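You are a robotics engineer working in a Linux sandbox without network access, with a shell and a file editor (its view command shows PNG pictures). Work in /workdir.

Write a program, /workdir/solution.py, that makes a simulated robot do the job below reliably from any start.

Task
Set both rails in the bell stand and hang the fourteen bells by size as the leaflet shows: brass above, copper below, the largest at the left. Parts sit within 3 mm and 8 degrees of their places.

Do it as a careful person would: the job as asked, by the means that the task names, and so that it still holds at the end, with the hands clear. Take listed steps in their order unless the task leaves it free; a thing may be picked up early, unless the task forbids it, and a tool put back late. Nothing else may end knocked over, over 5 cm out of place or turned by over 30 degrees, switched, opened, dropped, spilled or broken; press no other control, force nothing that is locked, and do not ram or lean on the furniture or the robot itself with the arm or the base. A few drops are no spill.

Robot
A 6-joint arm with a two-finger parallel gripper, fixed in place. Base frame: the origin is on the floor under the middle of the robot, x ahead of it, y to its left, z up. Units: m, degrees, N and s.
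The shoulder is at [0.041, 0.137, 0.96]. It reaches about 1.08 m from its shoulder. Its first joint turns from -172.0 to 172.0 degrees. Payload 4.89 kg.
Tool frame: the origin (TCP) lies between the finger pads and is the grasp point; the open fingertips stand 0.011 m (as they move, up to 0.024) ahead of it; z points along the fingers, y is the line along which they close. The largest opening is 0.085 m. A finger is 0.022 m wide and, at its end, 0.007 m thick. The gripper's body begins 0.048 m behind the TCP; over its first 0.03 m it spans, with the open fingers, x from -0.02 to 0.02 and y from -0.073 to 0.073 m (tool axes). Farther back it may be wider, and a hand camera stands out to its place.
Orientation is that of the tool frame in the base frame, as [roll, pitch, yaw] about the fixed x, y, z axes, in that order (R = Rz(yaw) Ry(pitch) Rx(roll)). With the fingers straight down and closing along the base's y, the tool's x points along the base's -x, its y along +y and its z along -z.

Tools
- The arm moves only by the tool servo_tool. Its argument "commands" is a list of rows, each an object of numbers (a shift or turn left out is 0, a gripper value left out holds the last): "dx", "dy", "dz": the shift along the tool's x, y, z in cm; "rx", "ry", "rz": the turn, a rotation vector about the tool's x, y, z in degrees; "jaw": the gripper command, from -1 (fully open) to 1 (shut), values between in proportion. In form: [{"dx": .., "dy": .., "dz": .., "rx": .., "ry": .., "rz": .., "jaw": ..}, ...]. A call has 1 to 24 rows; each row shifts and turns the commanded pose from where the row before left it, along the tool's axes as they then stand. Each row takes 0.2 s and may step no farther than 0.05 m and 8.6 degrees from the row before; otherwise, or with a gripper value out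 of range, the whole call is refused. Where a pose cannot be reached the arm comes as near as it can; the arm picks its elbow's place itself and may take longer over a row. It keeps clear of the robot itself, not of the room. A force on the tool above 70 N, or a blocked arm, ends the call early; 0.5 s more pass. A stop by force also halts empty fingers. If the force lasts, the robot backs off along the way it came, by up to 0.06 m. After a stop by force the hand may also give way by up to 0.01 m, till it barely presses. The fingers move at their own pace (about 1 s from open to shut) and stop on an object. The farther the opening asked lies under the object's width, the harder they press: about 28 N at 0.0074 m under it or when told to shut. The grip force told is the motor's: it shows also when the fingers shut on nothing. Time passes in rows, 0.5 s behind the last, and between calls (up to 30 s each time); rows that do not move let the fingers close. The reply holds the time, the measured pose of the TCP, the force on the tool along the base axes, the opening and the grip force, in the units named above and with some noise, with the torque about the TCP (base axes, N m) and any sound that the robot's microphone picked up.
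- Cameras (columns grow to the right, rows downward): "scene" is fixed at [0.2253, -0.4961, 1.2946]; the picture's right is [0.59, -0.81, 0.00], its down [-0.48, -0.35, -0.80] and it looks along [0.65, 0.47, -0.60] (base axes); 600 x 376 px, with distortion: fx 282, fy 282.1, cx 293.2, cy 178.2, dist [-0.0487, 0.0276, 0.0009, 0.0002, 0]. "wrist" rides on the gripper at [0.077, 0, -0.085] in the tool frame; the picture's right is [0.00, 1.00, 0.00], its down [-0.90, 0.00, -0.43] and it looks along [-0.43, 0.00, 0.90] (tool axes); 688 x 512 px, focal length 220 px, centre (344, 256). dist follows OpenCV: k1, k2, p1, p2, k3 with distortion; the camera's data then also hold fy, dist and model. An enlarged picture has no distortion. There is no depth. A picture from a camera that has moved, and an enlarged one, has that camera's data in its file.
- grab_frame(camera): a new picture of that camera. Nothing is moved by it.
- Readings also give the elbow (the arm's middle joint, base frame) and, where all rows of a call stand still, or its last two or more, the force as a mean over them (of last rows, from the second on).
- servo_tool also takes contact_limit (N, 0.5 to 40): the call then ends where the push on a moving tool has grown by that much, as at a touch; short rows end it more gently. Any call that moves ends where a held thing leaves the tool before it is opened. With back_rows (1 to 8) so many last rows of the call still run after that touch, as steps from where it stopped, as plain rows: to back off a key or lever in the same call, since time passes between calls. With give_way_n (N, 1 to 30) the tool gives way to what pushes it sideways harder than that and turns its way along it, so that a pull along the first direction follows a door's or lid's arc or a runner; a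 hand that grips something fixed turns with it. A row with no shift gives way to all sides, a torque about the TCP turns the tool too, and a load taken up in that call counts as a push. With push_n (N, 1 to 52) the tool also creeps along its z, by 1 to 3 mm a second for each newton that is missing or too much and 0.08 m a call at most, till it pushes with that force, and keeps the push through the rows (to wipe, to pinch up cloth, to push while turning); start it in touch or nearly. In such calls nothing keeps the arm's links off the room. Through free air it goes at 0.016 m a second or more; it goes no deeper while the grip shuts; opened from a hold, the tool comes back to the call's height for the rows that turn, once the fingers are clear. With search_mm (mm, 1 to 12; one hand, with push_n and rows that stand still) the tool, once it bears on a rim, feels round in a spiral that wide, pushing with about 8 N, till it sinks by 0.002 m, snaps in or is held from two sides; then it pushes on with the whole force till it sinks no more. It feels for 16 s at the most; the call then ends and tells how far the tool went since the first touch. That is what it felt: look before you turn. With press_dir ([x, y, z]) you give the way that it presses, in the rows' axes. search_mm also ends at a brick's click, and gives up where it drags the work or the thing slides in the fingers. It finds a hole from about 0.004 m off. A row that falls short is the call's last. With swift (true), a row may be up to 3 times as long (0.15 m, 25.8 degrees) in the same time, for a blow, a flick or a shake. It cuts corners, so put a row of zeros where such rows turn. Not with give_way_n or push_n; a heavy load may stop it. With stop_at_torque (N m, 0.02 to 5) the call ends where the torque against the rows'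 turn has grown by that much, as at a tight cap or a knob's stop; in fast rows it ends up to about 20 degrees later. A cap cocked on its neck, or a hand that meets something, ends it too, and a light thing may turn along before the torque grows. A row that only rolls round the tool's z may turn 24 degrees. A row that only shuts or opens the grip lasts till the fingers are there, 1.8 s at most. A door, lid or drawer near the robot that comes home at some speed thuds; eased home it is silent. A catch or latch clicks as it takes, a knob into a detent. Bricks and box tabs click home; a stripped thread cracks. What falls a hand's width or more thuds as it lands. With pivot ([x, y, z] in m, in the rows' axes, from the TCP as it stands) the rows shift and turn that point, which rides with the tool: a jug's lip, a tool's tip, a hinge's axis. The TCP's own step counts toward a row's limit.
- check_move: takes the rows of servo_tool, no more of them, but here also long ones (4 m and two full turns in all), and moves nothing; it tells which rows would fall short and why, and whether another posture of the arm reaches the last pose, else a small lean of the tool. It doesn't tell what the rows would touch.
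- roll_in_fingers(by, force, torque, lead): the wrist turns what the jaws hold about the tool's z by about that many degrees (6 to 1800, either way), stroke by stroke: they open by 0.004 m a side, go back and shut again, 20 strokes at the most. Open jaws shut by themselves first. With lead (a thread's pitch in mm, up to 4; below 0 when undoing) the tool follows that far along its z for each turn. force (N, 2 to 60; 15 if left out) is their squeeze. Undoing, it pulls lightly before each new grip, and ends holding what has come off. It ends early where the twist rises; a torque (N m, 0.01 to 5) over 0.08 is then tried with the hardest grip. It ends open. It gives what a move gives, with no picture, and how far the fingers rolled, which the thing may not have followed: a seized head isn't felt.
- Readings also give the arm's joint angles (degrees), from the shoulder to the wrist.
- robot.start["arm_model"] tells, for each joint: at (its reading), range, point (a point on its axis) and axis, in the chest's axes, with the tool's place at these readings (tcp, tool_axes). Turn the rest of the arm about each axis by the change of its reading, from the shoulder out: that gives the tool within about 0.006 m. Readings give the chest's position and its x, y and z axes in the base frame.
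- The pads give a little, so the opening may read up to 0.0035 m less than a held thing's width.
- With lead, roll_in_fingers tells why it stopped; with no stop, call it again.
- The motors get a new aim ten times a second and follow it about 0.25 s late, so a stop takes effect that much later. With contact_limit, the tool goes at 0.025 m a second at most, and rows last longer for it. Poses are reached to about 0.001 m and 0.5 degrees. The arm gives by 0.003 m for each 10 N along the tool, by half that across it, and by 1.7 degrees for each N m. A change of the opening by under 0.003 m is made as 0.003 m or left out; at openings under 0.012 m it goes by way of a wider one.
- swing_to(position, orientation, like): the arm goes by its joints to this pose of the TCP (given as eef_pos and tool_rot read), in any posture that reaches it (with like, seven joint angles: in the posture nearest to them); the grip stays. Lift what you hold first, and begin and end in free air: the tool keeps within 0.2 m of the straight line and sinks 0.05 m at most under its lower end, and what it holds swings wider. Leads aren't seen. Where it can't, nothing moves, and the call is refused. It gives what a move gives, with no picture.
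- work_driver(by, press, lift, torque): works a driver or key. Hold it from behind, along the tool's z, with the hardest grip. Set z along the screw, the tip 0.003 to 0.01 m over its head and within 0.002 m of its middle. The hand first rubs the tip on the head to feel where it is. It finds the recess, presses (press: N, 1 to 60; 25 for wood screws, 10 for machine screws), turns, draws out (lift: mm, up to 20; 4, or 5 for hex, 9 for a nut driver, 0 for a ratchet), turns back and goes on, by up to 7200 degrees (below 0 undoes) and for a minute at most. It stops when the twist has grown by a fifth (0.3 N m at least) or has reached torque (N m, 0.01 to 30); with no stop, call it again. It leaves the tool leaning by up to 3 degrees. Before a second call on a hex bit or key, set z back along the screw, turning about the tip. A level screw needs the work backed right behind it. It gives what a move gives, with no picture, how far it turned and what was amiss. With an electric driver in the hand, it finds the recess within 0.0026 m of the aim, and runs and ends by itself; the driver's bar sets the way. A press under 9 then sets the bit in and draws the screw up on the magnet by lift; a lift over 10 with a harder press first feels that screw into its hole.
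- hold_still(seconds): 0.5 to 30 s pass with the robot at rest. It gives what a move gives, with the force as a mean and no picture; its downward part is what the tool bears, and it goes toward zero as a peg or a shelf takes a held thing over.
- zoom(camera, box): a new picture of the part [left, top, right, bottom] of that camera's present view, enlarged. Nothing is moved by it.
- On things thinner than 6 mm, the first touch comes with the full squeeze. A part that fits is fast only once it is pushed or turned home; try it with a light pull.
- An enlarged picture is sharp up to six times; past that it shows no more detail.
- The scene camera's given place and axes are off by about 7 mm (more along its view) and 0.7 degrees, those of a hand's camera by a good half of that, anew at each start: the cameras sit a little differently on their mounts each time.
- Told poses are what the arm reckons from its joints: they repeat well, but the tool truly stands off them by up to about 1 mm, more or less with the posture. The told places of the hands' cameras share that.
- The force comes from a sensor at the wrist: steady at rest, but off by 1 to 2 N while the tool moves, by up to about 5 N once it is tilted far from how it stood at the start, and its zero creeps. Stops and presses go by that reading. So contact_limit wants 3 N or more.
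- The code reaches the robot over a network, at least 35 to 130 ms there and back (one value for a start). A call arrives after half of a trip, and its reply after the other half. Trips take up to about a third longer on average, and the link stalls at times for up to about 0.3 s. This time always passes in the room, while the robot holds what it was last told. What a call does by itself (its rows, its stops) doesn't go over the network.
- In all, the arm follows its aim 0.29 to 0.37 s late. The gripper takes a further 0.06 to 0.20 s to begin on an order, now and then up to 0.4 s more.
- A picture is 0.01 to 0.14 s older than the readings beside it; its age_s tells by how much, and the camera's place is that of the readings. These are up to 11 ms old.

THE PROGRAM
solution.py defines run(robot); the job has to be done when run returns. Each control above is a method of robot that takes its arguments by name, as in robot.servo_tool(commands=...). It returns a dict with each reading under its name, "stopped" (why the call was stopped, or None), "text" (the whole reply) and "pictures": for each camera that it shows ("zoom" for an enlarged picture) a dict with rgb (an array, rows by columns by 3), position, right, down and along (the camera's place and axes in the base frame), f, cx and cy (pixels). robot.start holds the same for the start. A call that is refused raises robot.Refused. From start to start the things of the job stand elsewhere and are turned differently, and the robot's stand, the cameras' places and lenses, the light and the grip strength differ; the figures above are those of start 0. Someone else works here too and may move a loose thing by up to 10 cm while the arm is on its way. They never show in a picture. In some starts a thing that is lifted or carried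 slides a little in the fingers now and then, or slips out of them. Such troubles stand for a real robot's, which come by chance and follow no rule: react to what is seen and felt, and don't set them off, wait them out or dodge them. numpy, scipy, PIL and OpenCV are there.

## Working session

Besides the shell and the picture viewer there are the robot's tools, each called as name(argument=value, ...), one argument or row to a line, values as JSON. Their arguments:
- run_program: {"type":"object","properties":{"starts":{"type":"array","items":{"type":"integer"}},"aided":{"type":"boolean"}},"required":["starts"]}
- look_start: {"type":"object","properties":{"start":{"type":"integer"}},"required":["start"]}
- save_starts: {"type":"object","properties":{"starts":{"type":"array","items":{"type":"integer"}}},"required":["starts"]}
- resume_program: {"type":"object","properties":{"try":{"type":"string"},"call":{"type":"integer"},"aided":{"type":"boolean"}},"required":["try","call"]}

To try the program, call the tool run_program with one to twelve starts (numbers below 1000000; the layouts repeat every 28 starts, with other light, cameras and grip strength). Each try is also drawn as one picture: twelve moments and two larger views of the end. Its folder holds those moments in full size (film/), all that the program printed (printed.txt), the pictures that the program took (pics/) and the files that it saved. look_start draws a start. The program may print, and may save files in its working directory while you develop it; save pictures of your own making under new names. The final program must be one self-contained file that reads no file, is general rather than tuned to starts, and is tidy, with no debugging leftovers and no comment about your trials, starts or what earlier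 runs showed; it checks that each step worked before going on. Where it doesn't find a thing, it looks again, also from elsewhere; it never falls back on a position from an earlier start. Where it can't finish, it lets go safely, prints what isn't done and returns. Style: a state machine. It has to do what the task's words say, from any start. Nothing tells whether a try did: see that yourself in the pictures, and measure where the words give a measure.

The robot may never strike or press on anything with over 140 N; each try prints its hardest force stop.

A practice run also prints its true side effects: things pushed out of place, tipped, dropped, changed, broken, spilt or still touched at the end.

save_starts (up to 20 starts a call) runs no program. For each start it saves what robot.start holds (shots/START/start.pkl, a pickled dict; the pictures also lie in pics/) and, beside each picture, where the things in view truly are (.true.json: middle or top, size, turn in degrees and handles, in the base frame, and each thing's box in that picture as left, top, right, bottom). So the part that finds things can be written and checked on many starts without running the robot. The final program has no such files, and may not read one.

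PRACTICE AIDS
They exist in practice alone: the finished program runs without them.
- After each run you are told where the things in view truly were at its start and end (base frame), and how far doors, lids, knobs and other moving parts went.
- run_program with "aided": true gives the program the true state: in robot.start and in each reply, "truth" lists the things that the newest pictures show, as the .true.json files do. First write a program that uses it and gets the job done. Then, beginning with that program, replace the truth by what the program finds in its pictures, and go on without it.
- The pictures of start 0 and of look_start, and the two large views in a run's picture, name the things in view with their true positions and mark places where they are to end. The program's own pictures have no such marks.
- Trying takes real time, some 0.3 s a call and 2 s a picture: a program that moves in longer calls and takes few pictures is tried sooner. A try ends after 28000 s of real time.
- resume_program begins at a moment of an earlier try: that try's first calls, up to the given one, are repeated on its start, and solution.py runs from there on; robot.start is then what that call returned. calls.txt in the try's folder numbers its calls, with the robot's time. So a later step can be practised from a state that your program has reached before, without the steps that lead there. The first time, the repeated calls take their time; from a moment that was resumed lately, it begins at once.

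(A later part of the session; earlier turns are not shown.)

```bash
cd /workdir; wc -l src/*; cat src/35_finding.py
```

```text
  178 src/10_geometry.py
  307 src/20_parts.py
  236 src/30_vision.py
  110 src/35_finding.py
  166 src/40_arm.py
  255 src/50_planning.py
  638 src/60_job.py
 1890 total


# ------------------------------------------------------------------ finding things

# The supports from which a fit is believed:
LIKELY = 0.34       # for a tray or the leaflet, which are partly hidden
SURE = 0.44         # for a part in a wide picture
CLOSE = 0.48        # for a part in a close picture, where it is expected
PLAIN = 0.55        # for a part that might have been anywhere
LEVEL = leeway((8, 8, 1), (0.2, 0.2, 5))
UPRIGHT = leeway(8, (1, 1, 30))
FREE = leeway(8, 25)
FINE = (4, 2.5, 1.5, 1)     # reaches for aligning a part in a close picture, mm


def polish(part, pose, shots, freedom):
    """Aligns a part, and tries the nearby poses that look much the same."""
    best = align(part, pose, shots, freedom)
    for _ in range(3):
        other = best_fit(align(part, best.pose @ change, shots, freedom, (3, 2, 1.5), prior=pose)
                         for change in part.look_alikes)
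        best, gain = best_fit([best, other]), other.worth - best.worth
        if gain < 0.012 * best.count:
            break
    return best


def find_on_table(part, middle, half, shots):
    """The best fit of a part that stands roughly square to the robot, within half (mm) of the middle."""
    cells = around((*((np.array(half) - 1) // 60 * 60), 0), 120)
    poses = [frame(middle + cell, turn(EZ, yaw)) for cell in cells for yaw in range(-20, 21, 2)]
    fits = []
    for _, rough in best_guesses(part, poses, shots, around((60, 60, 0), 6), 7, 150)[:3]:
        poses = [rough @ frame(axes=turn(EZ, yaw)) for yaw in np.arange(-3, 3.1, 0.75)]
        _, pose = best_guesses(part, poses, shots, around((14, 14, 0), 2), 3, 150)[0]
        fits.append(align(part, pose, shots, LEVEL))
    return best_fit(fits)


def find_rails(middle, shots, known, yaws, slopes, rolls, height):
    """Fits for rails that lie across the middle pose's x axis, other than the known ones; the best comes first."""
    rail, guesses, fits = Rail(), [], []

    def is_new(pose):
        return not any(same_bar(pose, other) for other in known + [fit.pose for fit in fits])

    for x in np.arange(-150, 151, 20) * MM:
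        base = middle @ frame((x, 0, 0.65 * height * MM))
        poses = [base @ frame(axes=turn(EZ, yaw) @ turn(EX, slope)) for yaw in yaws for slope in slopes]
        points = apply(middle, grid((-9, 9), (0, 0), (7, height), 3) + x * EX)
        for other in known:
            points = points[np.hypot(*apply(inverse(other), points).T[::2]) > 12 * MM]
        offsets = points - base[:3, 3]
        for _, bar in best_guesses(rail.bare, poses, shots, offsets, 3)[:2]:
            poses = [bar @ frame(axes=turn(EY, roll)) for roll in rolls]
            guesses.append(best_guesses(rail, poses, shots, around((6, 120, 6), 3) @ bar[:3, :3].T, 2.5, 100)[0])
    for _, pose in sorted(guesses, key=lambda guess: -guess[0])[:10]:
        if is_new(pose):
            fit = polish(rail, pose, shots, FREE)
            if fit.support > PLAIN and is_new(fit.pose):
                fits.append(fit)
    return sorted(fits, key=lambda fit: -fit.worth)


def same_bar(pose, other):
    x, _, z = apply(inverse(other), pose[:3, 3])
    return np.hypot(x, z) < 13 * MM and abs(pose[:3, 1] @ other[:3, 1]) > 0.995


def blobs(shots, middle, half):
    """Places on the table round the middle where something stands out in all pictures, the plainest first."""
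    step = 4
    points = middle + grid((-half, half), (-half, half), (8, 56), step)
    votes, voters = np.zeros(len(points)), np.zeros(len(points))
    for shot in shots:
        seen = np.concatenate([shot.shows(some) for some in np.array_split(points, 100)])
        votes += seen * np.log(shot.stands_out(points) + 0.02)
        voters += seen
    side = 2 * half // step + 1
    solid = np.where(voters > 1, np.exp(2 * votes / np.maximum(voters, 1)), 0).reshape(side, side, -1)
    solid = ndimage.gaussian_filter(solid, 7 / step, mode="constant").ravel()
    points, places = points[np.argsort(-solid)[:(solid > 0.12).sum()]], []
    while len(points):
        places.append(points[0])
        points = points[np.hypot(*(points - points[0]).T[:2]) > 18 * MM]
    return places


def attitudes(bell, fallen):
    """Ways in which a bell may stand, or lie when it has fallen."""
    if not fallen:
        return [turn(EZ, yaw) for yaw in range(0, 180, 45 if bell.metal == "brass" else 20)]
    return [turn(EZ, heading) @ turn(EY, tilt) @ turn(EZ, roll)
            for tilt, step in ((0, 200), (25, 60), (50, 30), (77, 24), (102, 18), (130, 30))
            for heading in range(0, 360, step) for roll in range(0, 180, 45)]


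def bells_at(spot, bells, shots, fallen):
    """Fits for those of the bells that might be at the spot."""
    guesses, fits = [], {}
    for bell in bells:
        poses = [frame(spot - axes @ bell.middle, axes) for axes in attitudes(bell, fallen)]
        best = best_guesses(bell, poses, shots, around(12, 3), 2.5)[:6 if fallen else 1]
        guesses += [(score, pose, bell) for score, pose in best]
    least = max(0.42, 0.8 * max(score for score, _, _ in guesses))
    for score, pose, bell in guesses:
        if score > least:
            fit = align(bell, pose, shots, FREE if fallen else UPRIGHT, (5, 4, 3, 1.5))
            fits[bell] = best_fit([fit, fits.get(bell, fit)])
    return fits
```

```bash
cd /workdir; cat src/60_job.py
```

```text
# ------------------------------------------------------------------ knowing where things are

TABLE_HEIGHT = 0.74     # roughly; the pictures of the stand give it exactly


class Stuck(Exception):
    """A step cannot be carried out."""


class Workplace:
    """Keeps the poses of the things on the table, looks for them, and moves the arm between them."""

    WIDE = ((-48, 22), (0, -3), (48, 22))       # headings and leans of three looks
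    PAIR = ((-35, 30), (35, 30))

    def __init__(self, arm):
        self.arm = arm
        self.poses = {}
        self.last_seen = {}
        self.told_apart = set()     # the bells whose size has been made sure of

    def forget(self, part):
        if part in self.poses:
            self.last_seen[part] = apply(self.poses.pop(part), part.middle)

    def room(self, *without):
        return Room(self.arm.linkage, {part: pose for part, pose in self.poses.items() if part not in without})

    def on_table(self, x, y):
        """A point of the table top, given from the stand."""
        return apply(self.poses[STAND], (x, y, 0))

    def in_stand(self, part):
        """Whether the part is known to be on or over the stand's board."""
        place = self.poses[part][:3, 3] if part in self.poses else np.zeros(3)
        return (abs(apply(inverse(self.poses[STAND]), place)) < Stand.BOARD[1])[:2].all()

    def go(self, *goals, hand=None):
        """Travels through the goals, round everything known. False if there is no way or the arm was stopped."""
        room, way = self.room(), [self.arm.pose]
        for goal in goals:
            leg = room.route(way[-1], goal, hand or Hand(self.arm.opening))
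            if leg is None:
                return False
            way += leg
        return self.arm.move(*way[1:])

    def shoot(self, target, radius, held=()):
        """A picture that knows what may hide what; held pairs a part with its pose in the hand."""
        shot = self.arm.shoot(target, radius)
        shot.set_screens({**self.poses, **{part: shot.tool @ in_hand for part, in_hand in held}})
        return shot

    def look(self, target, radius, distance, views, subject=None):
        """Pictures of a target from the views, or from the nearest ones that the arm and a clear sight allow."""
        room, hand, shots = self.room(), Hand(self.arm.opening), []
        screens = self.room(subject).boxes
        changes = sorted(itertools.product((0, 15, -15, 30, -30), (0, 12, 24, 36, 48, -12), (1, 1.25, 1.5)),
                         key=lambda change: abs(change[0]) + abs(change[1]) + 70 * change[2])
        if (self.arm.pose[:3, 3] - target) @ turn(EZ, bearing(target))[:, 1] < 0:
            views = views[::-1]
        for heading, lean in views:
            for swing, tilt, stretch in changes:
                tool = self.arm.viewpoint(target, distance * stretch, heading + swing + bearing(target) / 2, lean + tilt)
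                eye = (tool @ self.arm.mount)[:3, 3]
                hidden = screens.hide(eye, (target + 15 * MM * unit(eye - target))[None], 2 * MM)[0]
                if not (hidden and subject) and room.gap(tool, hand) > 14 * MM and self.go(tool):
                    shots.append(self.shoot(target, radius))
                    break
        if not shots:
            raise Stuck("there is no place to look from")
        return shots

    def find_stand(self):
        """Finds the stand from above the table, and calibrates the wrist camera on it."""
        arm = self.arm
        arm.move(shifted(arm.pose, max(TABLE_HEIGHT + 0.36 - arm.pose[2, 3], 0) * EZ), opening=FULL_OPENING)
        for x, y in ((0.55, 0), (0.62, 0.15), (0.62, -0.15), (0.45, 0)):
            arm.move(frame((x, y, TABLE_HEIGHT + 0.41), tool_axes(0, 22)))
            middle = np.array([x + 0.28, y, TABLE_HEIGHT])
            self.poses = {STAND: find_on_table(STAND, middle, (240, 240), [arm.shoot(middle, 1.0)]).pose}
            shots = []
            for side, views in ((0.2, ((-50, 20), (10, 25))), (0, ((-20, -5), (20, 35))), (-0.2, ((-10, 25), (50, 20)))):
                shots += self.look(self.on_table(0, side) + 0.09 * EZ, 0.17 if side else 0.21, 0.34, views)
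            rough = find_on_table(STAND, self.on_table(0, 0), (60, 60), shots)
            pads = arm.shoot(apply(arm.pose, (0, 0, 0)), 0.045)
            stand, mount_error, offsets = calibrate(rough.pose, shots, pads, arm.linkage)
            if align(STAND, stand, shots, LEVEL).support > SURE:
                self.poses[STAND], arm.mount_error, arm.linkage.offsets = stand, mount_error, offsets
                return
        raise Stuck("the stand was not found")

    def track_stand(self, held):
        """Measures the stand from where the hand is. If it has gone from its place, backs away and finds it anew."""
        stand = self.poses[STAND]
        shots = [self.shoot(stand[:3, 3], 1.0, held)]
        fit = align(STAND, stand, shots, leeway((3, 3, 1), (0.01, 0.01, 1)), (4, 3, 1.5))
        stayed = fit.support > CLOSE + 0.04
        if not stayed:
            for _ in range(3):
                self.arm.move(shifted(self.arm.pose, (-0.04, 0, 0.05)))
                shots.append(self.arm.shoot(stand[:3, 3], 1.0))
            rough = find_on_table(STAND, stand[:3, 3], (130, 130), shots[1:]).pose
            fit = best_fit(align(STAND, pose, shots[1:], leeway((5, 5, 0.3), (0.01, 0.01, 2)))
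                           for pose in (stand, frame(rough[:3, 3], turn(EZ, bearing(rough[:3, 0])))))
        if fit.support < SURE:
            raise Stuck("the stand is not to be seen")
        for part in [part for part in self.poses if self.in_stand(part)]:
            self.poses[part] = fit.pose @ inverse(stand) @ self.poses[part]
        return stayed

    def find_fixture(self, part, middle, half, radius, distance, views):
        """Finds a tray or the leaflet, and returns the pictures. Where it isn't seen, it looks farther round."""
        for more in (1, 1.4):
            shots = self.look(middle + 0.03 * EZ, more * radius, more * distance, views)
            fit = find_on_table(part, middle, more * np.array(half), shots)
            if fit.support > LIKELY:
                self.poses[part] = fit.pose
                break
        return shots

    def survey(self):
        """Looks over the table behind the stand, beside it and in front of it."""
        self.find_fixture(LEAFLET, self.on_table(0.14, 0), (120, 540), 1.0, 0.5, ((-5, 40), (35, 40)))
        for tray, x, y in ((BELL_TRAYS[1], -0.11, -0.36), (BELL_TRAYS[0], -0.11, 0.36), (RAIL_TRAY, -0.19, 0)):
            middle = self.on_table(x, y)
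            shots = self.find_fixture(tray, middle, (60, 60), 0.2, 0.33, self.WIDE)
            if tray is RAIL_TRAY:
                self.note_rails(middle, shots, thorough=False)
            else:
                self.note_standing_bells(blobs(shots, middle, 220), shots)

    def credit(self, part, fit):
        """A fit's support, less what speaks against it: that the part would float, be sunk in, or be mostly hidden."""
        gap = self.room(part).boxes.gap(apply(fit.pose, part.skin)).min() / MM
        return fit.support - 0.03 * (max(-gap - 2.5, 0) + np.clip(gap - 3, 0, 1)) - 0.5 * max(0.5 - fit.seen, 0)

    def note_rails(self, middle, shots, thorough):
        """Looks for the missing rails: lying square and low, and if thorough also askew, rolled over or high up."""
        sweeps = [(np.arange(-15, 16), [0], range(-30, 31, 15), 40)]
        if thorough:
            sweeps += [(np.arange(-12, 13), [0], range(0, 360, 15), 230),
                       (np.arange(-12, 13, 1.5), np.arange(-24, 25, 1.5), range(0, 360, 15), 230),
                       (np.arange(-40, 41, 1.3), (-3, -1.5, 0, 1.5, 3), range(0, 360, 15), 55)]
        for sweep in sweeps:
            missing = [rail for rail in RAILS if rail not in self.poses]
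            known = [self.poses[rail] for rail in RAILS if rail in self.poses]
            fits = find_rails(frame(middle, self.poses[STAND][:3, :3]), shots, known, *sweep) if missing else []
            self.poses.update(zip(missing, [fit.pose for fit in fits if self.credit(missing[0], fit) > PLAIN]))

    def taken(self, spot, poses):
        """Whether one of the bells at these poses is at the spot."""
        return any(np.linalg.norm((apply(pose, bell.middle) - spot) * (1, 1, 0.5)) < 0.45 * bell.size + 4 * MM
                   for bell, pose in poses if isinstance(bell, Bell))

    def note_standing_bells(self, spots, shots):
        """Gives the missing bells the spots where they stand upright, each size once."""
        missing = [bell for bell in BELLS if bell not in self.poses]
        room, finds, favourites = self.room(), [], []
        for spot in spots[:45] if missing else ():
            if self.taken(spot, [*self.poses.items(), *favourites]):
                continue
            fits = bells_at(spot, missing, shots, fallen=False)
            for bell, fit in fits.items():
                fit.support -= room.doubt(bell, fit.pose)
            best = max(fits, key=lambda bell: fits[bell].support, default=None)
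            if best and fits[best].support > SURE:
                finds.append(fits)
                favourites.append((best, fits[best].pose))
                if sum(bell.metal == best.metal for bell, _ in favourites) == sum(
                        bell.metal == best.metal for bell in missing):
                    break
        table = np.array([[fits[bell].support if bell in fits else 0 for bell in missing] for fits in finds])
        for row, column in zip(*linear_sum_assignment(-table)) if finds else ():
            if table[row, column] > max(SURE, table[row].max() - 0.06):
                bell = missing[column]
                turned = [finds[row][bell].pose @ frame(axes=turn(EZ, yaw)) for yaw in (0, 20, -20)]
                self.poses[bell] = best_fit(align(bell, pose, shots, UPRIGHT, (3, 2, 1.5)) for pose in turned).pose

    def note_fallen_bell(self, bell, spots, shots):
        """Tries the spots for a bell in any attitude, and takes a close look at the likely ones."""
        for first in range(0, min(len(spots), 75), 15):
            finds = []
            for spot in spots[first:first + 15]:
                if not self.taken(spot, self.poses.items()):
                    finds += [replace(fit, support=self.credit(bell, fit))
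                              for fit in bells_at(spot, [bell], shots, fallen=True).values()
                              if not self.taken(apply(fit.pose, bell.middle), self.poses.items())]
                    if finds and finds[-1].support > SURE + 0.08:
                        break
            fit = polish(bell, best_fit(finds).pose, shots, FREE) if finds else None
            if fit and self.credit(bell, fit) > SURE - 0.03:
                self.identify(bell, fit.pose)
            if bell in self.poses:
                return

    def identify(self, bell, pose):
        """Looks closely at what seems to be this bell, and notes it as the bell that it fits best."""
        try:
            shots = self.look(apply(pose, 0.7 * bell.middle), 0.065, 0.21, self.WIDE, subject=bell)
        except Stuck:
            return
        again = bells_at(apply(pose, bell.middle), [bell], shots, fallen=True).values()
        pose = best_fit([align(bell, pose, shots, FREE), *again]).pose
        rivals = [other for other in bell.likenesses(2) if other not in self.poses or other not in self.told_apart]
        for _ in range(2):
            fits = {other: polish(other, pose, shots, FREE) for other in (bell, *rivals)}
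            pose = max(fits.values(), key=lambda fit: fit.support).pose
        room = self.room(*fits)
        best = max(fits, key=lambda other: fits[other].support - 0.03 * (other in self.poses)
                   - min(room.doubt(other, fits[other].pose), 0.08))
        others = [(other, pose) for other, pose in self.poses.items() if other is not best]
        if self.credit(best, fits[best]) > PLAIN and not self.taken(apply(fits[best].pose, best.middle), others):
            self.rename(bell, best, fits[best].pose)

    def rename(self, bell, other, pose):
        """What was taken for the bell is the other one; so the bell may be where the other was thought to be."""
        if other in self.poses:
            self.poses[bell] = self.poses[other]
        self.forget(bell)
        self.told_apart.discard(bell)
        self.poses[other] = pose
        self.told_apart.add(other)

    def refresh(self, middle, shots):
        """Forgets the things round the middle that are no longer where they were, and follows shifted trays."""
        near = {part: pose for part, pose in self.poses.items()
                if np.linalg.norm((pose[:3, 3] - middle) * (1, 1, 2)) < 0.19 and pose[2, 3] < middle[2] + 0.08}
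        for part, pose in near.items():
            stayed = align(part, pose, shots, leeway(1, 0.3 if part not in BELLS else 4), (3, 1.5))
            if isinstance(part, Tray):
                fit = find_on_table(part, pose[:3, 3], (60, 60), shots)
                if fit.support > max(stayed.support + 0.05, LIKELY):
                    self.poses[part] = fit.pose
            elif part in (*RAILS, *BELLS) and stayed.support < (SURE - 0.04 if part in BELLS else PLAIN):
                self.forget(part)
        for shot in shots:
            shot.set_screens(dict(self.poses))

    def search(self, part):
        """Looks for a part round where it was last seen, then all over the table."""
        places = [self.on_table(x, y) for x, y in ((-0.13, 0), (-0.1, 0.36), (-0.1, -0.36), (-0.14, 0.18),
                                                   (-0.14, -0.18), (0.05, 0), (-0.05, 0.52), (-0.05, -0.52))]
        home = places[1 + METALS.index(part.metal) if isinstance(part, Bell) else 0] - 0.03 * EX
        start = np.r_[self.last_seen.get(part, home)[:2], home[2]]
        first = start if isinstance(part, Bell) else np.r_[min(start[0], places[0][0] + 0.07), start[1:]]
        for middle in [first] + sorted(places, key=lambda place: np.linalg.norm(place - start)):
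            with suppress(Stuck):
                self.search_round(middle, part, start)
            if part in self.poses:
                return True
        return False

    def search_round(self, middle, part, likeliest):
        if isinstance(part, Rail):
            shots = self.look(middle + 0.06 * EZ, 0.25, 0.38, self.WIDE)
            self.refresh(middle, shots)
            self.note_rails(middle, shots, thorough=True)
            return
        shots = self.look(middle + 0.03 * EZ, 0.2, 0.33, self.WIDE)
        self.refresh(middle, shots)
        spots = blobs(shots, middle, 200)
        ranks = [rank + np.linalg.norm(spot - likeliest) / (4 * MM) for rank, spot in enumerate(spots)]
        spots = [spots[index] for index in np.argsort(ranks)]
        self.note_standing_bells(spots, shots)
        if part not in self.poses:
            self.note_fallen_bell(part, spots, shots)

    def confirm(self, part):
< truncated lines 272-323 >
...rm.pose @ expected, 0.6 * part.middle)
        shot = self.shoot(target, 0.05 if isinstance(part, Bell) else 0.2)
        pose = shot.tool @ expected
        freedom = leeway((1, 1, 4), 5)
        fit = align(part, pose, [shot], freedom, FINE)
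        if fit.support < SURE + 0.1:
            turns = [Rotation.from_rotvec(spin / MM, degrees=True).as_matrix()
                     for spin in (around((8, 24, 8), 8) if isinstance(part, Bell) else around((3, 12, 3), 1.5))]
            poses = [frame(pose[:3, 3], shot.tool[:3, :3] @ axes @ expected[:3, :3]) for axes in turns]
            guesses = best_guesses(part, poses, [shot], grid((-3, 3), (-3, 3), (-9, 3), 1.5), 1.2, 120)
            fit = best_fit([fit] + [align(part, guess, [shot], leeway((2, 2, 5), 10), (2.5, 1.5, 1), prior=pose)
                                    for _, guess in guesses[:5]])
        return inverse(shot.tool) @ fit.pose if fit.support > CLOSE else None


# ------------------------------------------------------------------ the job

class State(Enum):
    SURVEY = auto()     # find the stand, the trays, the rails and the bells
    CHOOSE = auto()     # take the next place that is not filled yet
    SEARCH = auto()     # look for a part that is not where it was
    PICK = auto()       # grasp the part and lift it
    CARRY = auto()      # bring it before its place
    SEAT = auto()       # lower a rail into its posts
    HANG = auto()       # thread a bell on its hook
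    RELEASE = auto()    # let the part go in its place
    SET_DOWN = auto()   # put the part on a tray, to take it anew
    CHECK = auto()      # measure the part in its place
    REVIEW = auto()     # look over the whole stand
    DONE = auto()


class Job:
    """The state machine. Each state is a method that returns the next state."""

    TRIES = 14      # for each place

    def __init__(self, robot):
        self.arm = Arm(robot)
        self.world = Workplace(self.arm)
        self.places = [*SEATS.values(), *HOOKS.values()]
        self.filled, self.tries, self.failed_grasps = set(), Counter(), []
        self.place = self.part = None
        self.grasp = self.width = self.in_hand = self.lay = None

    @property
    def poses(self):
        return self.world.poses

    def planner(self):
        return Planner(self.arm.linkage, self.poses, self.part, self.place)

    def loaded_hand(self):
        return Hand(self.arm.opening, self.part, self.in_hand)

    def run(self):
        state = State.SURVEY
        while state is not State.DONE:
            try:
                state = getattr(self, state.name.lower())()
            except (Stuck, self.arm.robot.Refused) as trouble:
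                print(f"{state.name}: {trouble}")
                state = self.recover(state)
        self.finish()

    def recover(self, state):
        if state in (State.SURVEY, State.REVIEW):
            return State.DONE
        self.tries[self.place] += 1
        if self.arm.holding:
            return self.lower_and_let_go(self.arm.pose[2, 3] - TABLE_HEIGHT) if state is State.SET_DOWN else State.SET_DOWN
        return State.CHOOSE

    def survey(self):
        self.world.find_stand()
        self.world.survey()
        return State.CHOOSE

    def choose(self):
        waiting = [place for place in self.places if place not in self.filled and self.tries[place] < self.TRIES]
        seats = [place for place in waiting if isinstance(place, Seat)]
        hooks = [place for place in waiting if isinstance(place, Hook) and place.seat in self.filled]
        if seats:
            self.place = seats[0]
            seated = [seat.occupant(self.poses) for seat in SEATS.values() if seat in self.filled]
            self.part = min((rail for rail in RAILS if rail not in seated), key=self.rail_order)
        elif hooks:
            self.place = min(hooks, key=lambda hook: (self.tries[hook] // 5, not self.world.in_stand(hook.bell)))
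            self.part = self.place.bell
        else:
            return State.REVIEW
        self.tries.update((self.place, self.part))
        return State.PICK if self.part in self.poses else State.SEARCH

    def rail_order(self, rail):
        """The rail in work goes first, then one that lies low: the other may have to be taken by its hooks."""
        if rail is self.part or rail not in self.poses:
            return self.tries[rail] // 5, 0
        return self.tries[rail] // 5, apply(self.poses[rail], Rail.HOOK[2])[2] - 0.02 * self.poses[rail][0, 3]

    def search(self):
        part, world = self.part, self.world
        place = self.place.pose(self.poses)
        if np.linalg.norm(world.last_seen.get(part, np.inf) - apply(place, part.middle)) < 30 * MM:
            if self.measure_in_place(self.place, part):
                self.filled.add(self.place)
                return State.CHOOSE
        if part not in self.poses and not world.search(part):
            self.tries[self.place] += self.TRIES // 2
            raise Stuck(f"{part.name} was not found")
        return State.PICK

    def holding(self):
        """Whether the fingers still hold the part as wide as they took it."""
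        return self.arm.holding and self.arm.opening > 0.6 * self.width

    def lost(self):
        """The part has left the fingers."""
        self.world.last_seen[self.part] = apply(self.arm.pose @ self.in_hand, self.part.middle)
        self.open_and_back_off()
        return State.CHOOSE

    def open_and_back_off(self):
        self.arm.grip(max(self.width + LET_GO, 14 * MM))
        self.arm.move(self.arm.pose @ frame(-40 * MM * EZ), stride=10 * MM)

    def pick(self):
        arm, part, planner = self.arm, self.part, self.planner()
        for grasp in itertools.islice(planner.grasps(self.failed_grasps), 30):
            hand, tool = Hand(grasp.opening), self.poses[part] @ grasp.pose
            before = tool @ frame(-(45 if isinstance(part, Bell) else 35) * MM * EZ)
            if planner.room.free([tool, before], hand, 1 * MM) and self.reach(before, grasp.opening):
                break
        else:
            self.world.forget(part)
            raise Stuck(f"there is no way to grasp {part.name}")
        if not self.world.confirm(part):
            return State.CHOOSE
        pose = self.poses[part]
        tool = pose @ grasp.pose
        self.world.forget(part)
        arm.move(tool @ frame(-28 * MM * EZ), tool, stride=5 * MM, touch=6, rest=0)
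        if within(arm.pose, tool, 2.5, 3):
            arm.grip(0)
        self.grasp, self.width, self.lay = grasp, arm.opening, pose[:3, :3]
        self.in_hand = inverse(arm.pose) @ pose
        if not arm.holding or abs(self.width - grasp.width) > (1.8 * MM if grasp.final else 0.5 * grasp.width):
            self.failed_grasps.append(tool)
            arm.grip(grasp.opening)
            arm.move(before, stride=15 * MM)
            return State.CHOOSE
        return self.lift(pose, before)

    def reach(self, goal, opening):
        """Travels to a pose with the fingers set to an opening."""
        way = self.world.room().route(self.arm.pose, goal, Hand(min(opening, self.arm.opening)))
        if way is None:
            return False
        if opening < self.arm.opening - 2 * MM:
            self.arm.grip(opening)
        if not self.arm.move(*way):
            raise Stuck("the arm met something on its way")
        if opening > self.arm.opening + 2 * MM:
            self.arm.grip(opening)
        return True

    def lift(self, pose, before):
        """Takes the grasped part out of where it was: off a hook, straight up, or back the way the hand came."""
        arm, room, hand = self.arm, self.world.room(), self.loaded_hand()
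        tool = arm.pose
        hooks = [hook.way_in(self.poses) for hook in HOOKS.values() if hook.seat in self.filled]
        on_hook = next((way for way in hooks if within(way[-1], pose, 20, 180)), None)
        if on_hook:
            way = [shifted(tool, step[:3, 3] - pose[:3, 3]) for step in on_hook[-2::-1]]
            free = arm.move(*way, stride=4 * MM, touch=4, rest=0)
        else:
            ends = [shifted(tool, 35 * MM * EZ), shifted(before, 12 * MM * EZ)]
            end = max(ends, key=lambda end: min(room.gap(end, hand), 8 * MM))
            free = arm.move(shifted(tool, 6 * MM * EZ), end, stride=5 * MM, touch=10, rest=0)
        if not free and self.holding():
            self.failed_grasps.append(tool)
        return State.CARRY if free and arm.holding else self.lost()

    def carry(self):
        """Brings the part before its place, low and from the front, not over the stand."""
        way = self.way_to_place() if self.grasp.final and self.holding() else None
        arrived = False
        if way and not within(self.arm.pose, way[0], 100, 180):
            before = apply(inverse(self.poses[STAND]), (way[0] @ self.in_hand)[:3, 3])
            front = shifted(way[0], self.poses[STAND][:3, :3] @ (self.place.front(before) - before))
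            if self.world.room().gap(front, self.loaded_hand()) > 12 * MM:
                arrived = self.world.go(front, way[0], hand=self.loaded_hand())
        if way and not arrived and self.holding():
            arrived = self.world.go(way[0], hand=self.loaded_hand())
        if not self.arm.holding:
            return self.lost()
        if not arrived or not self.holding():
            return State.SET_DOWN
        if not self.world.track_stand([(self.part, self.in_hand)]):
            way = self.way_to_place()
            if not (way and self.world.go(way[0], hand=self.loaded_hand())):
                return State.SET_DOWN
        return State.SEAT if isinstance(self.part, Rail) else State.HANG

    def way_to_place(self):
        return self.planner().way_to_place(self.in_hand, self.grasp.width, 0)

    def measured_way(self):
        """The way to the place for the part as it now sits in the fingers; None if there is none."""
        in_hand = self.world.in_hand(self.part, self.in_hand)
        if in_hand is None:
            return None
        self.in_hand = in_hand
        return self.way_to_place()

    def seat(self):
        """Lowers the rail into the posts until they bear it. Once let go, it settles in their slots."""
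        way = self.measured_way()
        if way is None or not self.arm.move(way[0], stride=10 * MM, rest=3):
            return State.SET_DOWN
        self.arm.move(shifted(way[1], -1 * MM * EZ), stride=2.5 * MM, touch=5)
        return State.RELEASE

    def hang(self):
        """Threads the ring on the hook and lowers it into the bend; where it meets something it backs out."""
        arm = self.arm
        for _ in range(3):
            way = self.measured_way()
            if way is None:
                break
            if arm.move(*way[:-1], stride=4 * MM, touch=3.5, rest=0) and self.holding():
                again = self.measured_way() or way
                arm.move(again[-2], again[-1], stride=2 * MM, touch=3.5)
                if within(arm.pose, again[-1], 4, 4):
                    return State.RELEASE
            if not self.holding():
                return self.lost()
            passed = [pose for pose in way[:-1] if (arm.pose - pose)[0, 3] > -1 * MM]
            if not arm.move(*passed[::-1], way[0], stride=4 * MM, touch=7, rest=0):
                return self.lost()
        return State.SET_DOWN

    def release(self):
        self.open_and_back_off()
        return State.CHECK

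    def set_down(self):
        """Brings the part over a free spot of a tray, corrects for any slip on the way, and lowers it."""
        arm = self.arm
        for _ in range(2):
            if not arm.holding:
                return self.lost()
            in_hand = self.world.in_hand(self.part, self.in_hand)
            self.in_hand = self.in_hand if in_hand is None else in_hand
            planner = self.planner()
            for lay in (self.lay, (arm.pose @ self.in_hand)[:3, :3]):
                _, tool = planner.rest(self.in_hand, arm.opening + LET_GO, lay)
                if tool is not None and (self.world.go(shifted(tool, 20 * MM * EZ), hand=self.loaded_hand())
                                         or not arm.holding):
                    break
            else:
                raise Stuck(f"there is no free spot to set {self.part.name} down")
        return self.lower_and_let_go(40 * MM) if arm.holding else self.lost()

    def lower_and_let_go(self, depth):
        self.arm.move(shifted(self.arm.pose, -depth * EZ), stride=2.5 * MM, touch=4)
        pose = self.arm.pose @ self.in_hand
        self.world.last_seen[self.part] = apply(pose, self.part.middle)
        self.open_and_back_off()
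        if isinstance(self.part, Bell):
            self.world.identify(self.part, pose)
        return State.CHOOSE

    def check(self):
        if self.measure_in_place(self.place, self.part):
            self.filled.add(self.place)
        return State.CHOOSE

    def measure_in_place(self, place, part, **limits):
        """Takes a close look at a place. True if the part sits there; its pose is kept if it is seen at all."""
        world = self.world
        self.poses[part] = place.pose(self.poses)
        if isinstance(part, Rail):
            shots = world.look(self.poses[part][:3, 3], 0.17, 0.26, ((-40, 25), (0, 15), (40, 25)))
            pose = world.measure_rail(part, shots)
        else:
            shots = world.look(apply(self.poses[part], 0.4 * part.middle), 0.075, 0.19, world.PAIR, part)
            pose = world.measure_bell(part, shots)
        return pose is not None and place.holds(pose, self.poses, **limits)

    def review(self):
        """Looks over all hung bells once more, and takes up again any that has been disturbed."""
        limits, disturbed = {"mm": 2.6, "degrees": 6.5}, False
        for group in (BELLS[0:4], BELLS[4:7], BELLS[11:14], BELLS[7:11]):
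            hung = [bell for bell in group if HOOKS[bell] in self.filled]
            if hung:
                middle = np.mean([apply(self.poses[bell], 0.5 * bell.middle) for bell in hung], axis=0)
                shots = self.world.look(middle, 0.1, 0.22, self.world.PAIR)
            for bell in hung:
                hook, pose = HOOKS[bell], self.world.measure_bell(bell, shots)
                fine = pose is not None and hook.holds(pose, self.poses, **limits)
                if not fine and not self.measure_in_place(hook, bell, **limits):
                    self.filled.discard(hook)
                    disturbed = True
        return State.CHOOSE if disturbed else State.DONE

    def finish(self):
        """Takes the hand clear, and tells what is left undone."""
        if STAND in self.poses:
            self.world.go(frame(self.world.on_table(-0.26, 0) + 0.33 * EZ, tool_axes(0, 35)))
        undone = [place.name for place in self.places if place not in self.filled]
        print("Not done: " + ", ".join(undone) if undone else "Both rails are set and all fourteen bells hang.")


def run(robot):
    Job(robot).run()
```

```bash
cd /workdir; sed -n 270,326p src/60_job.py; cat src/30_vision.py
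```

```text
    def confirm(self, part):
        """Takes a last look at a part that is about to be grasped. False if it is gone, or may be another one."""
        pose, is_bell = self.poses[part], isinstance(part, Bell)
        self.forget(part)
        shots = [self.shoot(apply(pose, 0.6 * part.middle), 0.045 if is_bell else 0.14)]
        freedom = leeway((1.5, 1.5, 0.5), (1, 1, 6)) if is_bell else leeway(1, (0.7, 2, 0.7))
        fit = align(part, pose, shots, freedom, FINE)
        if fit.support < SURE:
            return False
        if is_bell and part not in self.told_apart:
            rival = max(align(other, pose @ frame((other.drop - part.drop) * EZ), shots, freedom, FINE).support
                        for other in part.likenesses(1))
            if fit.support < max(rival + 0.04, PLAIN):
                self.identify(part, fit.pose)
                return False
            self.told_apart.add(part)
        self.poses[part] = fit.pose
        return True

    def measure_rail(self, rail, shots):
        """The pose of a rail in its seat, measured against the stand in the same pictures; None if it is gone."""
        fit = polish(rail, self.poses[rail], shots, FREE)
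        stand = align(STAND, self.poses[STAND], shots, leeway(2, 0.3), (3, 1.5))
        if fit.support < SURE:
            self.forget(rail)
            return None
        self.poses[rail] = self.poses[STAND] @ inverse(stand.pose) @ fit.pose
        return self.poses[rail]

    def measure_bell(self, bell, shots):
        """The pose of a bell on its hook, measured against the rail in the same pictures; None if it is gone."""
        rail, bend = HOOKS[bell].seat.occupant(self.poses), Rail.HOOKS[bell.rank, 1]
        seen = align(rail, self.poses[rail], shots, leeway(1.5, (0.1, 0.5, 0.1)), (3, 2, 1.2)).pose
        freedom = leeway(6, (3, 3, 20))
        fit = polish(bell, self.poses[bell], shots, freedom)
        if fit.support < CLOSE + 0.08:
            poses = [self.poses[bell] @ frame(axes=turn(EZ, yaw)) for yaw in range(-60, 61, 15)]
            guesses = best_guesses(bell, poses, shots, grid((-16, 20), (-4, 4), (-2, 8), 2), 2)
            fit = best_fit([fit] + [polish(bell, guess, shots, freedom) for _, guess in guesses[:2]])
        for other in bell.likenesses(1):
            rival = align(other, fit.pose, shots, freedom, FINE)
            if rival.support > max(fit.support + 0.07, PLAIN):
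                self.rename(bell, other, rival.pose)
                return None
        if fit.support < CLOSE:
            self.forget(bell)
            return None
        self.poses[bell] = fit.pose
        return shifted(fit.pose, apply(self.poses[rail], bend) - apply(seen, bend))

    def in_hand(self, part, expected):
        """The pose of the held part in the tool frame; None if the picture doesn't show it."""
        target = apply(self.arm.pose @ expected, 0.6 * part.middle)
        shot = self.shoot(target, 0.05 if isinstance(part, Bell) else 0.2)
        pose = shot.tool @ expected
        freedom = leeway((1, 1, 4), 5)


# ------------------------------------------------------------------ pictures

DIRECTIONS = 12
CHANCE = 0.25       # the support that an outline finds anywhere


def sample(image, pixels):
    return cv2.remap(image, np.float32(pixels), None, cv2.INTER_LINEAR)


def colour_step(slope):
    """Size of a step in log colour; a change of hue counts more than one of light."""
    r, g, b = np.moveaxis(slope, -1, 0)
    return np.sqrt(((r + g + b) / 3) ** 2 + (r - g) ** 2 + ((r + g) / 2 - b) ** 2)


def edge_strength(gx, gy, nx, ny):
    """0 to 1: how plainly the slopes tell of an edge with that normal."""
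    strength = np.maximum(colour_step(gx * nx + gy * ny) - colour_step(gx * ny - gy * nx), 0)
    return strength / (strength + 0.03)


class Shot:
    """A picture of the wrist camera, with the poses of camera and tool and the distance of its subject."""

    def __init__(self, picture, camera, tool, opening, distance):
        rgb = np.float32(picture["rgb"])
        self.f = float(picture["f"])
        self.centre = np.array([picture["cx"], picture["cy"]]) - 0.5
        self.size = np.array(rgb.shape[1::-1])
        self.camera, self.tool, self.distance = camera, tool, distance
        self.pads = Pads(opening)
        self.log = np.log(cv2.GaussianBlur(rgb, (0, 0), 0.8) + 16)
        self.slopes = [cv2.Sobel(self.log, cv2.CV_32F, *order, scale=0.125) for order in ((1, 0), (0, 1))]
        self.spread = {}
        self.set_screens({})

    @property
    def eye(self):
        return self.camera[:3, 3]

    def set_screens(self, poses):
        """Tells which parts, besides the hand, may stand in the way."""
        self.screens, self.screens_for = {self.pads: self.tool, **poses}, {}

    def project(self, points):
        """Pixels and depths of points of the base frame."""
        local = (points - self.eye) @ self.camera[:3, :3]
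        depth = np.maximum(local[..., 2], 1e-4)
        return self.centre + self.f * local[..., :2] / depth[..., None], depth

    def shows(self, points, part=None):
        """Which points are in the picture and not hidden by anything but the part itself."""
        if part not in self.screens_for:
            others = [(pose, other.solids) for other, pose in self.screens.items() if other is not part]
            self.screens_for[part] = Boxes(*others) if others else None
        pixels, _ = self.project(points)
        seen = ((pixels > 2) & (pixels < self.size - 3)).all(1)
        if self.screens_for[part]:
            seen[seen] = ~self.screens_for[part].hide(self.eye, points[seen], 0.8 * MM)
        return seen

    def outline(self, part, pose):
        """The points of a part's outline that are in view, and the outline's normals there."""
        points, directions = part.outline(apply(inverse(pose), self.eye))
        points, directions = apply(pose, points), directions @ pose[:3, :3].T
        seen = self.shows(points, part)
        return points[seen], unit(np.cross(directions[seen], points[seen] - self.eye))

    def spread_edges(self, radius):
        """For each of a few directions, a map of the edges within so many pixels."""
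        if radius not in self.spread:
            discs = [cv2.getStructuringElement(cv2.MORPH_ELLIPSE, (2 * r + 1,) * 2) for r in (radius // 2, radius)]
            maps = []
            for angle in np.float32(np.arange(DIRECTIONS) * np.pi / DIRECTIONS):
                edges = np.uint8(127 * edge_strength(*self.slopes, np.cos(angle), np.sin(angle)) ** 2)
                maps.append(np.pad(sum(cv2.dilate(edges, disc) for disc in discs)[1:-1, 1:-1], 1))
            self.spread[radius] = np.array(maps)
        return self.spread[radius]

    def stands_out(self, points):
        """0 to 1: how much the colour at each point differs from that all around it."""
        shrink = min(self.distance / self.f / (2.5 * MM), 1)
        small = cv2.resize(self.log, None, fx=shrink, fy=shrink, interpolation=cv2.INTER_AREA)
        ground = cv2.medianBlur(np.uint8(45 * small), 37) / np.float32(45)
        contrast = np.minimum(colour_step(small - ground) / 0.5, 1)
        pixels = (self.project(points)[0] + 0.5) * shrink - 0.5
        return ndimage.map_coordinates(cv2.GaussianBlur(contrast, (0, 0), 1), pixels.T[::-1], order=1)


def scan(part, pose, shots, offsets, tolerance, most):
    """A rough score for a part at the pose, shifted by each of the offsets."""
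    total, count = np.zeros(len(offsets)), 0
    for shot in shots:
        points, normals = shot.outline(part, pose)
        some = slice(None, None, len(points) // most + 1)
        axes = shot.camera[:3, :3]
        direction = np.int32(np.round(bearing((normals[some] @ axes).T) * DIRECTIONS / 180)) % DIRECTIONS
        x, y, z = np.float32((points[some] - shot.eye) @ axes).T[:, None] + np.float32(offsets @ axes).T[..., None]
        scale = shot.f / np.maximum(z, 0.01)
        column, row = (np.int32(np.clip(side * scale + np.float32(centre + 0.5), 0, int(size) - 1))
                       for side, centre, size in zip((x, y), shot.centre, shot.size))
        radius = int(np.clip(round(tolerance * MM * shot.f / shot.distance), 1, 24))
        total += shot.spread_edges(radius)[direction, row, column].sum(1)
        count += len(direction)
    return total / 255 / max(count, most * len(shots) / 2)


def best_guesses(part, poses, shots, offsets, tolerance, most=60):
    """Each of the poses at its best offset, with its score; the best comes first."""
    guesses = []
    for pose in poses:
        scores = scan(part, pose, shots, offsets, tolerance, most)
        guesses.append((scores.max(), shifted(pose, offsets[scores.argmax()])))
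    return sorted(guesses, key=lambda guess: -guess[0])


class EdgeSearch:
    """The edges that a picture holds on short lines across a part's outline."""

    def __init__(self, part, pose, shot, reach):
        self.points, self.normals = shot.outline(part, pose)
        self.count = len(self.points)
        if not self.count:
            return
        pixels, depth = shot.project(self.points)
        flat = (self.normals @ shot.camera[:3, :3])[:, :2]
        self.pixel = depth / shot.f * np.linalg.norm(flat, axis=1)        # metres to a pixel
        flat = unit(flat)[:, None]
        span = int(np.clip(reach / np.median(self.pixel), 3, 60))
        steps = np.arange(-span - 1, span + 2)
        slopes = [sample(slope, pixels[:, None] + steps[:, None] * flat) for slope in shot.slopes]
        strength = edge_strength(*slopes, np.float32(flat[..., :1]), np.float32(flat[..., 1:]))
        before, here, after = strength[:, :-2], strength[:, 1:-1], strength[:, 2:]
        peaks = np.where((here > before) & (here >= after), here, 0)
        exact = steps[1:-1] + 0.5 * np.clip((after - before) / np.maximum(2 * here - before - after, 1e-6), -1, 1)
        best = np.argsort(-peaks, axis=1)[:, :6]
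        self.strength = np.take_along_axis(peaks, best, 1)
        self.offsets = np.take_along_axis(exact, best, 1) * self.pixel[:, None]

    def levers(self, origin):
        """How each outline point moves across the outline as its part is nudged."""
        return np.c_[self.normals, np.cross(self.points - origin, self.normals)]

    def pull(self, moved, blur):
        """Offset of the likeliest edge for each point, and how well it fits (0 to 1)."""
        blur = np.maximum(blur, 0.8 * self.pixel)[:, None]
        fit = self.strength * np.exp(-0.5 * np.minimum(((self.offsets - moved[:, None]) / blur) ** 2, 50))
        best = (fit * self.strength ** np.clip(blur / self.pixel[:, None] - 1, 0, 2)).argmax(1)[:, None]
        return np.take_along_axis(self.offsets, best, 1)[:, 0], np.take_along_axis(fit, best, 1)[:, 0]


def settle(searches, levers, off_prior, freedom, reach):
    """The step of the unknowns that lays the outlines on the edges."""
    step = np.zeros(len(freedom))
    for blur in reach * np.array([0.6, 0.45, 0.3, 0.2]):
        matrix, vector = np.diag(freedom ** -2.0), -off_prior / freedom ** 2
        for search, lever in zip(searches, levers):
            offsets, fit = search.pull(lever @ step, blur)
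            weights = fit ** 2 / (4 * (blur ** 2 + search.pixel ** 2))
            matrix = matrix + lever.T @ (lever * weights[:, None])
            vector = vector + lever.T @ (weights * offsets)
        step = np.linalg.solve(matrix, vector)
    return step


@dataclass
class Fit:
    """A part's pose, and how well the pictures bear it out."""

    pose: np.ndarray
    support: float      # 0 to 1
    count: int          # of the outline's points that are in view
    seen: float         # their share of the whole outline

    @property
    def worth(self):
        """What counts between rival poses: one that is mostly hidden explains little."""
        return (self.support - CHANCE) * (self.count if self.support > CHANCE else 1)


def align(part, pose, shots, freedom, reaches=(5, 3, 1.5), prior=None, slack=0.25):
    """Fits a part's pose to the edges of the pictures.

    The camera's place is a little off in each picture, so each may shift by itself (slack, mm).
    """
    prior = pose if prior is None else prior
    slips = np.zeros((len(shots), 3))
    freedom = np.r_[freedom, np.full(slips.size, slack * MM)]

    def searches_within(reach):
        searches = [EdgeSearch(part, shifted(pose, slip), shot, reach) for shot, slip in zip(shots, slips)]
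        return {index: search for index, search in enumerate(searches) if search.count}

    for reach in np.array(reaches) * MM:
        searches = searches_within(reach)
        levers = [np.c_[search.levers(pose[:3, 3]), np.kron(np.eye(len(shots))[index], search.normals)]
                  for index, search in searches.items()]
        step = settle(searches.values(), levers, np.r_[difference(pose, prior), slips.ravel()], freedom, reach)
        pose, slips = nudged(pose, step[:6]), slips + step[6:].reshape(-1, 3)
    fits = [search.pull(np.zeros(search.count), 0.5 * MM)[1] for search in searches_within(1.5 * MM).values()]
    count, whole = sum(map(len, fits)), sum(len(part.outline(apply(inverse(pose), shot.eye))[0]) for shot in shots)
    return Fit(pose, sum(fit.sum() for fit in fits) / max(count, 30 * len(shots)), count, count / max(whole, 1))


def best_fit(fits):
    return max(fits, key=lambda fit: fit.worth)


def calibrate(stand, shots, pad_shot, linkage):
    """Fits the stand's pose together with the way the camera sits on its mount and the offsets of the arm's hinges.

    The shots are corrected in place. Returns these three things.
    """
    prior, correction, offsets = stand, np.eye(4), np.zeros(4)
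    freedom = np.r_[leeway(20, (0.02, 0.02, 5)), leeway(4, 0.6), np.radians([0.1, 0.1, 0.2, 0.2])]
    for reach in np.array([12, 9, 6, 6, 4, 4, 3, 3, 2, 1.5]) * MM:
        sights = [(1, shot, EdgeSearch(STAND, stand, shot, reach)) for shot in shots]
        if reach < 7 * MM:
            sights.append((0, pad_shot, EdgeSearch(pad_shot.pads, pad_shot.tool, pad_shot, reach / 2)))
        searches, levers = [], []
        for on_stand, shot, search in sights:
            if search.count:
                on_camera = (search.levers(shot.eye).reshape(-1, 2, 3) @ shot.camera[:3, :3]).reshape(-1, 6)
                on_hinges = np.array([search.levers(point)[:, 3:] @ axis for point, axis in linkage.hinges(shot.tool)])
                levers.append(np.c_[on_stand * search.levers(stand[:3, 3]), -on_camera, -on_stand * on_hinges.T])
                searches.append(search)
        off_prior = np.r_[difference(stand, prior), difference(correction, np.eye(4)), offsets]
        step = settle(searches, levers, off_prior, freedom, reach)
        stand, change, offsets = nudged(stand, step[:6]), nudged(np.eye(4), step[6:12]), offsets + step[12:]
        correction, pad_shot.camera = correction @ change, pad_shot.camera @ change
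        for shot in shots:
            shot.camera = swung(linkage.hinges(shot.tool), step[12:]) @ shot.camera @ change
    return stand, correction, offsets
```

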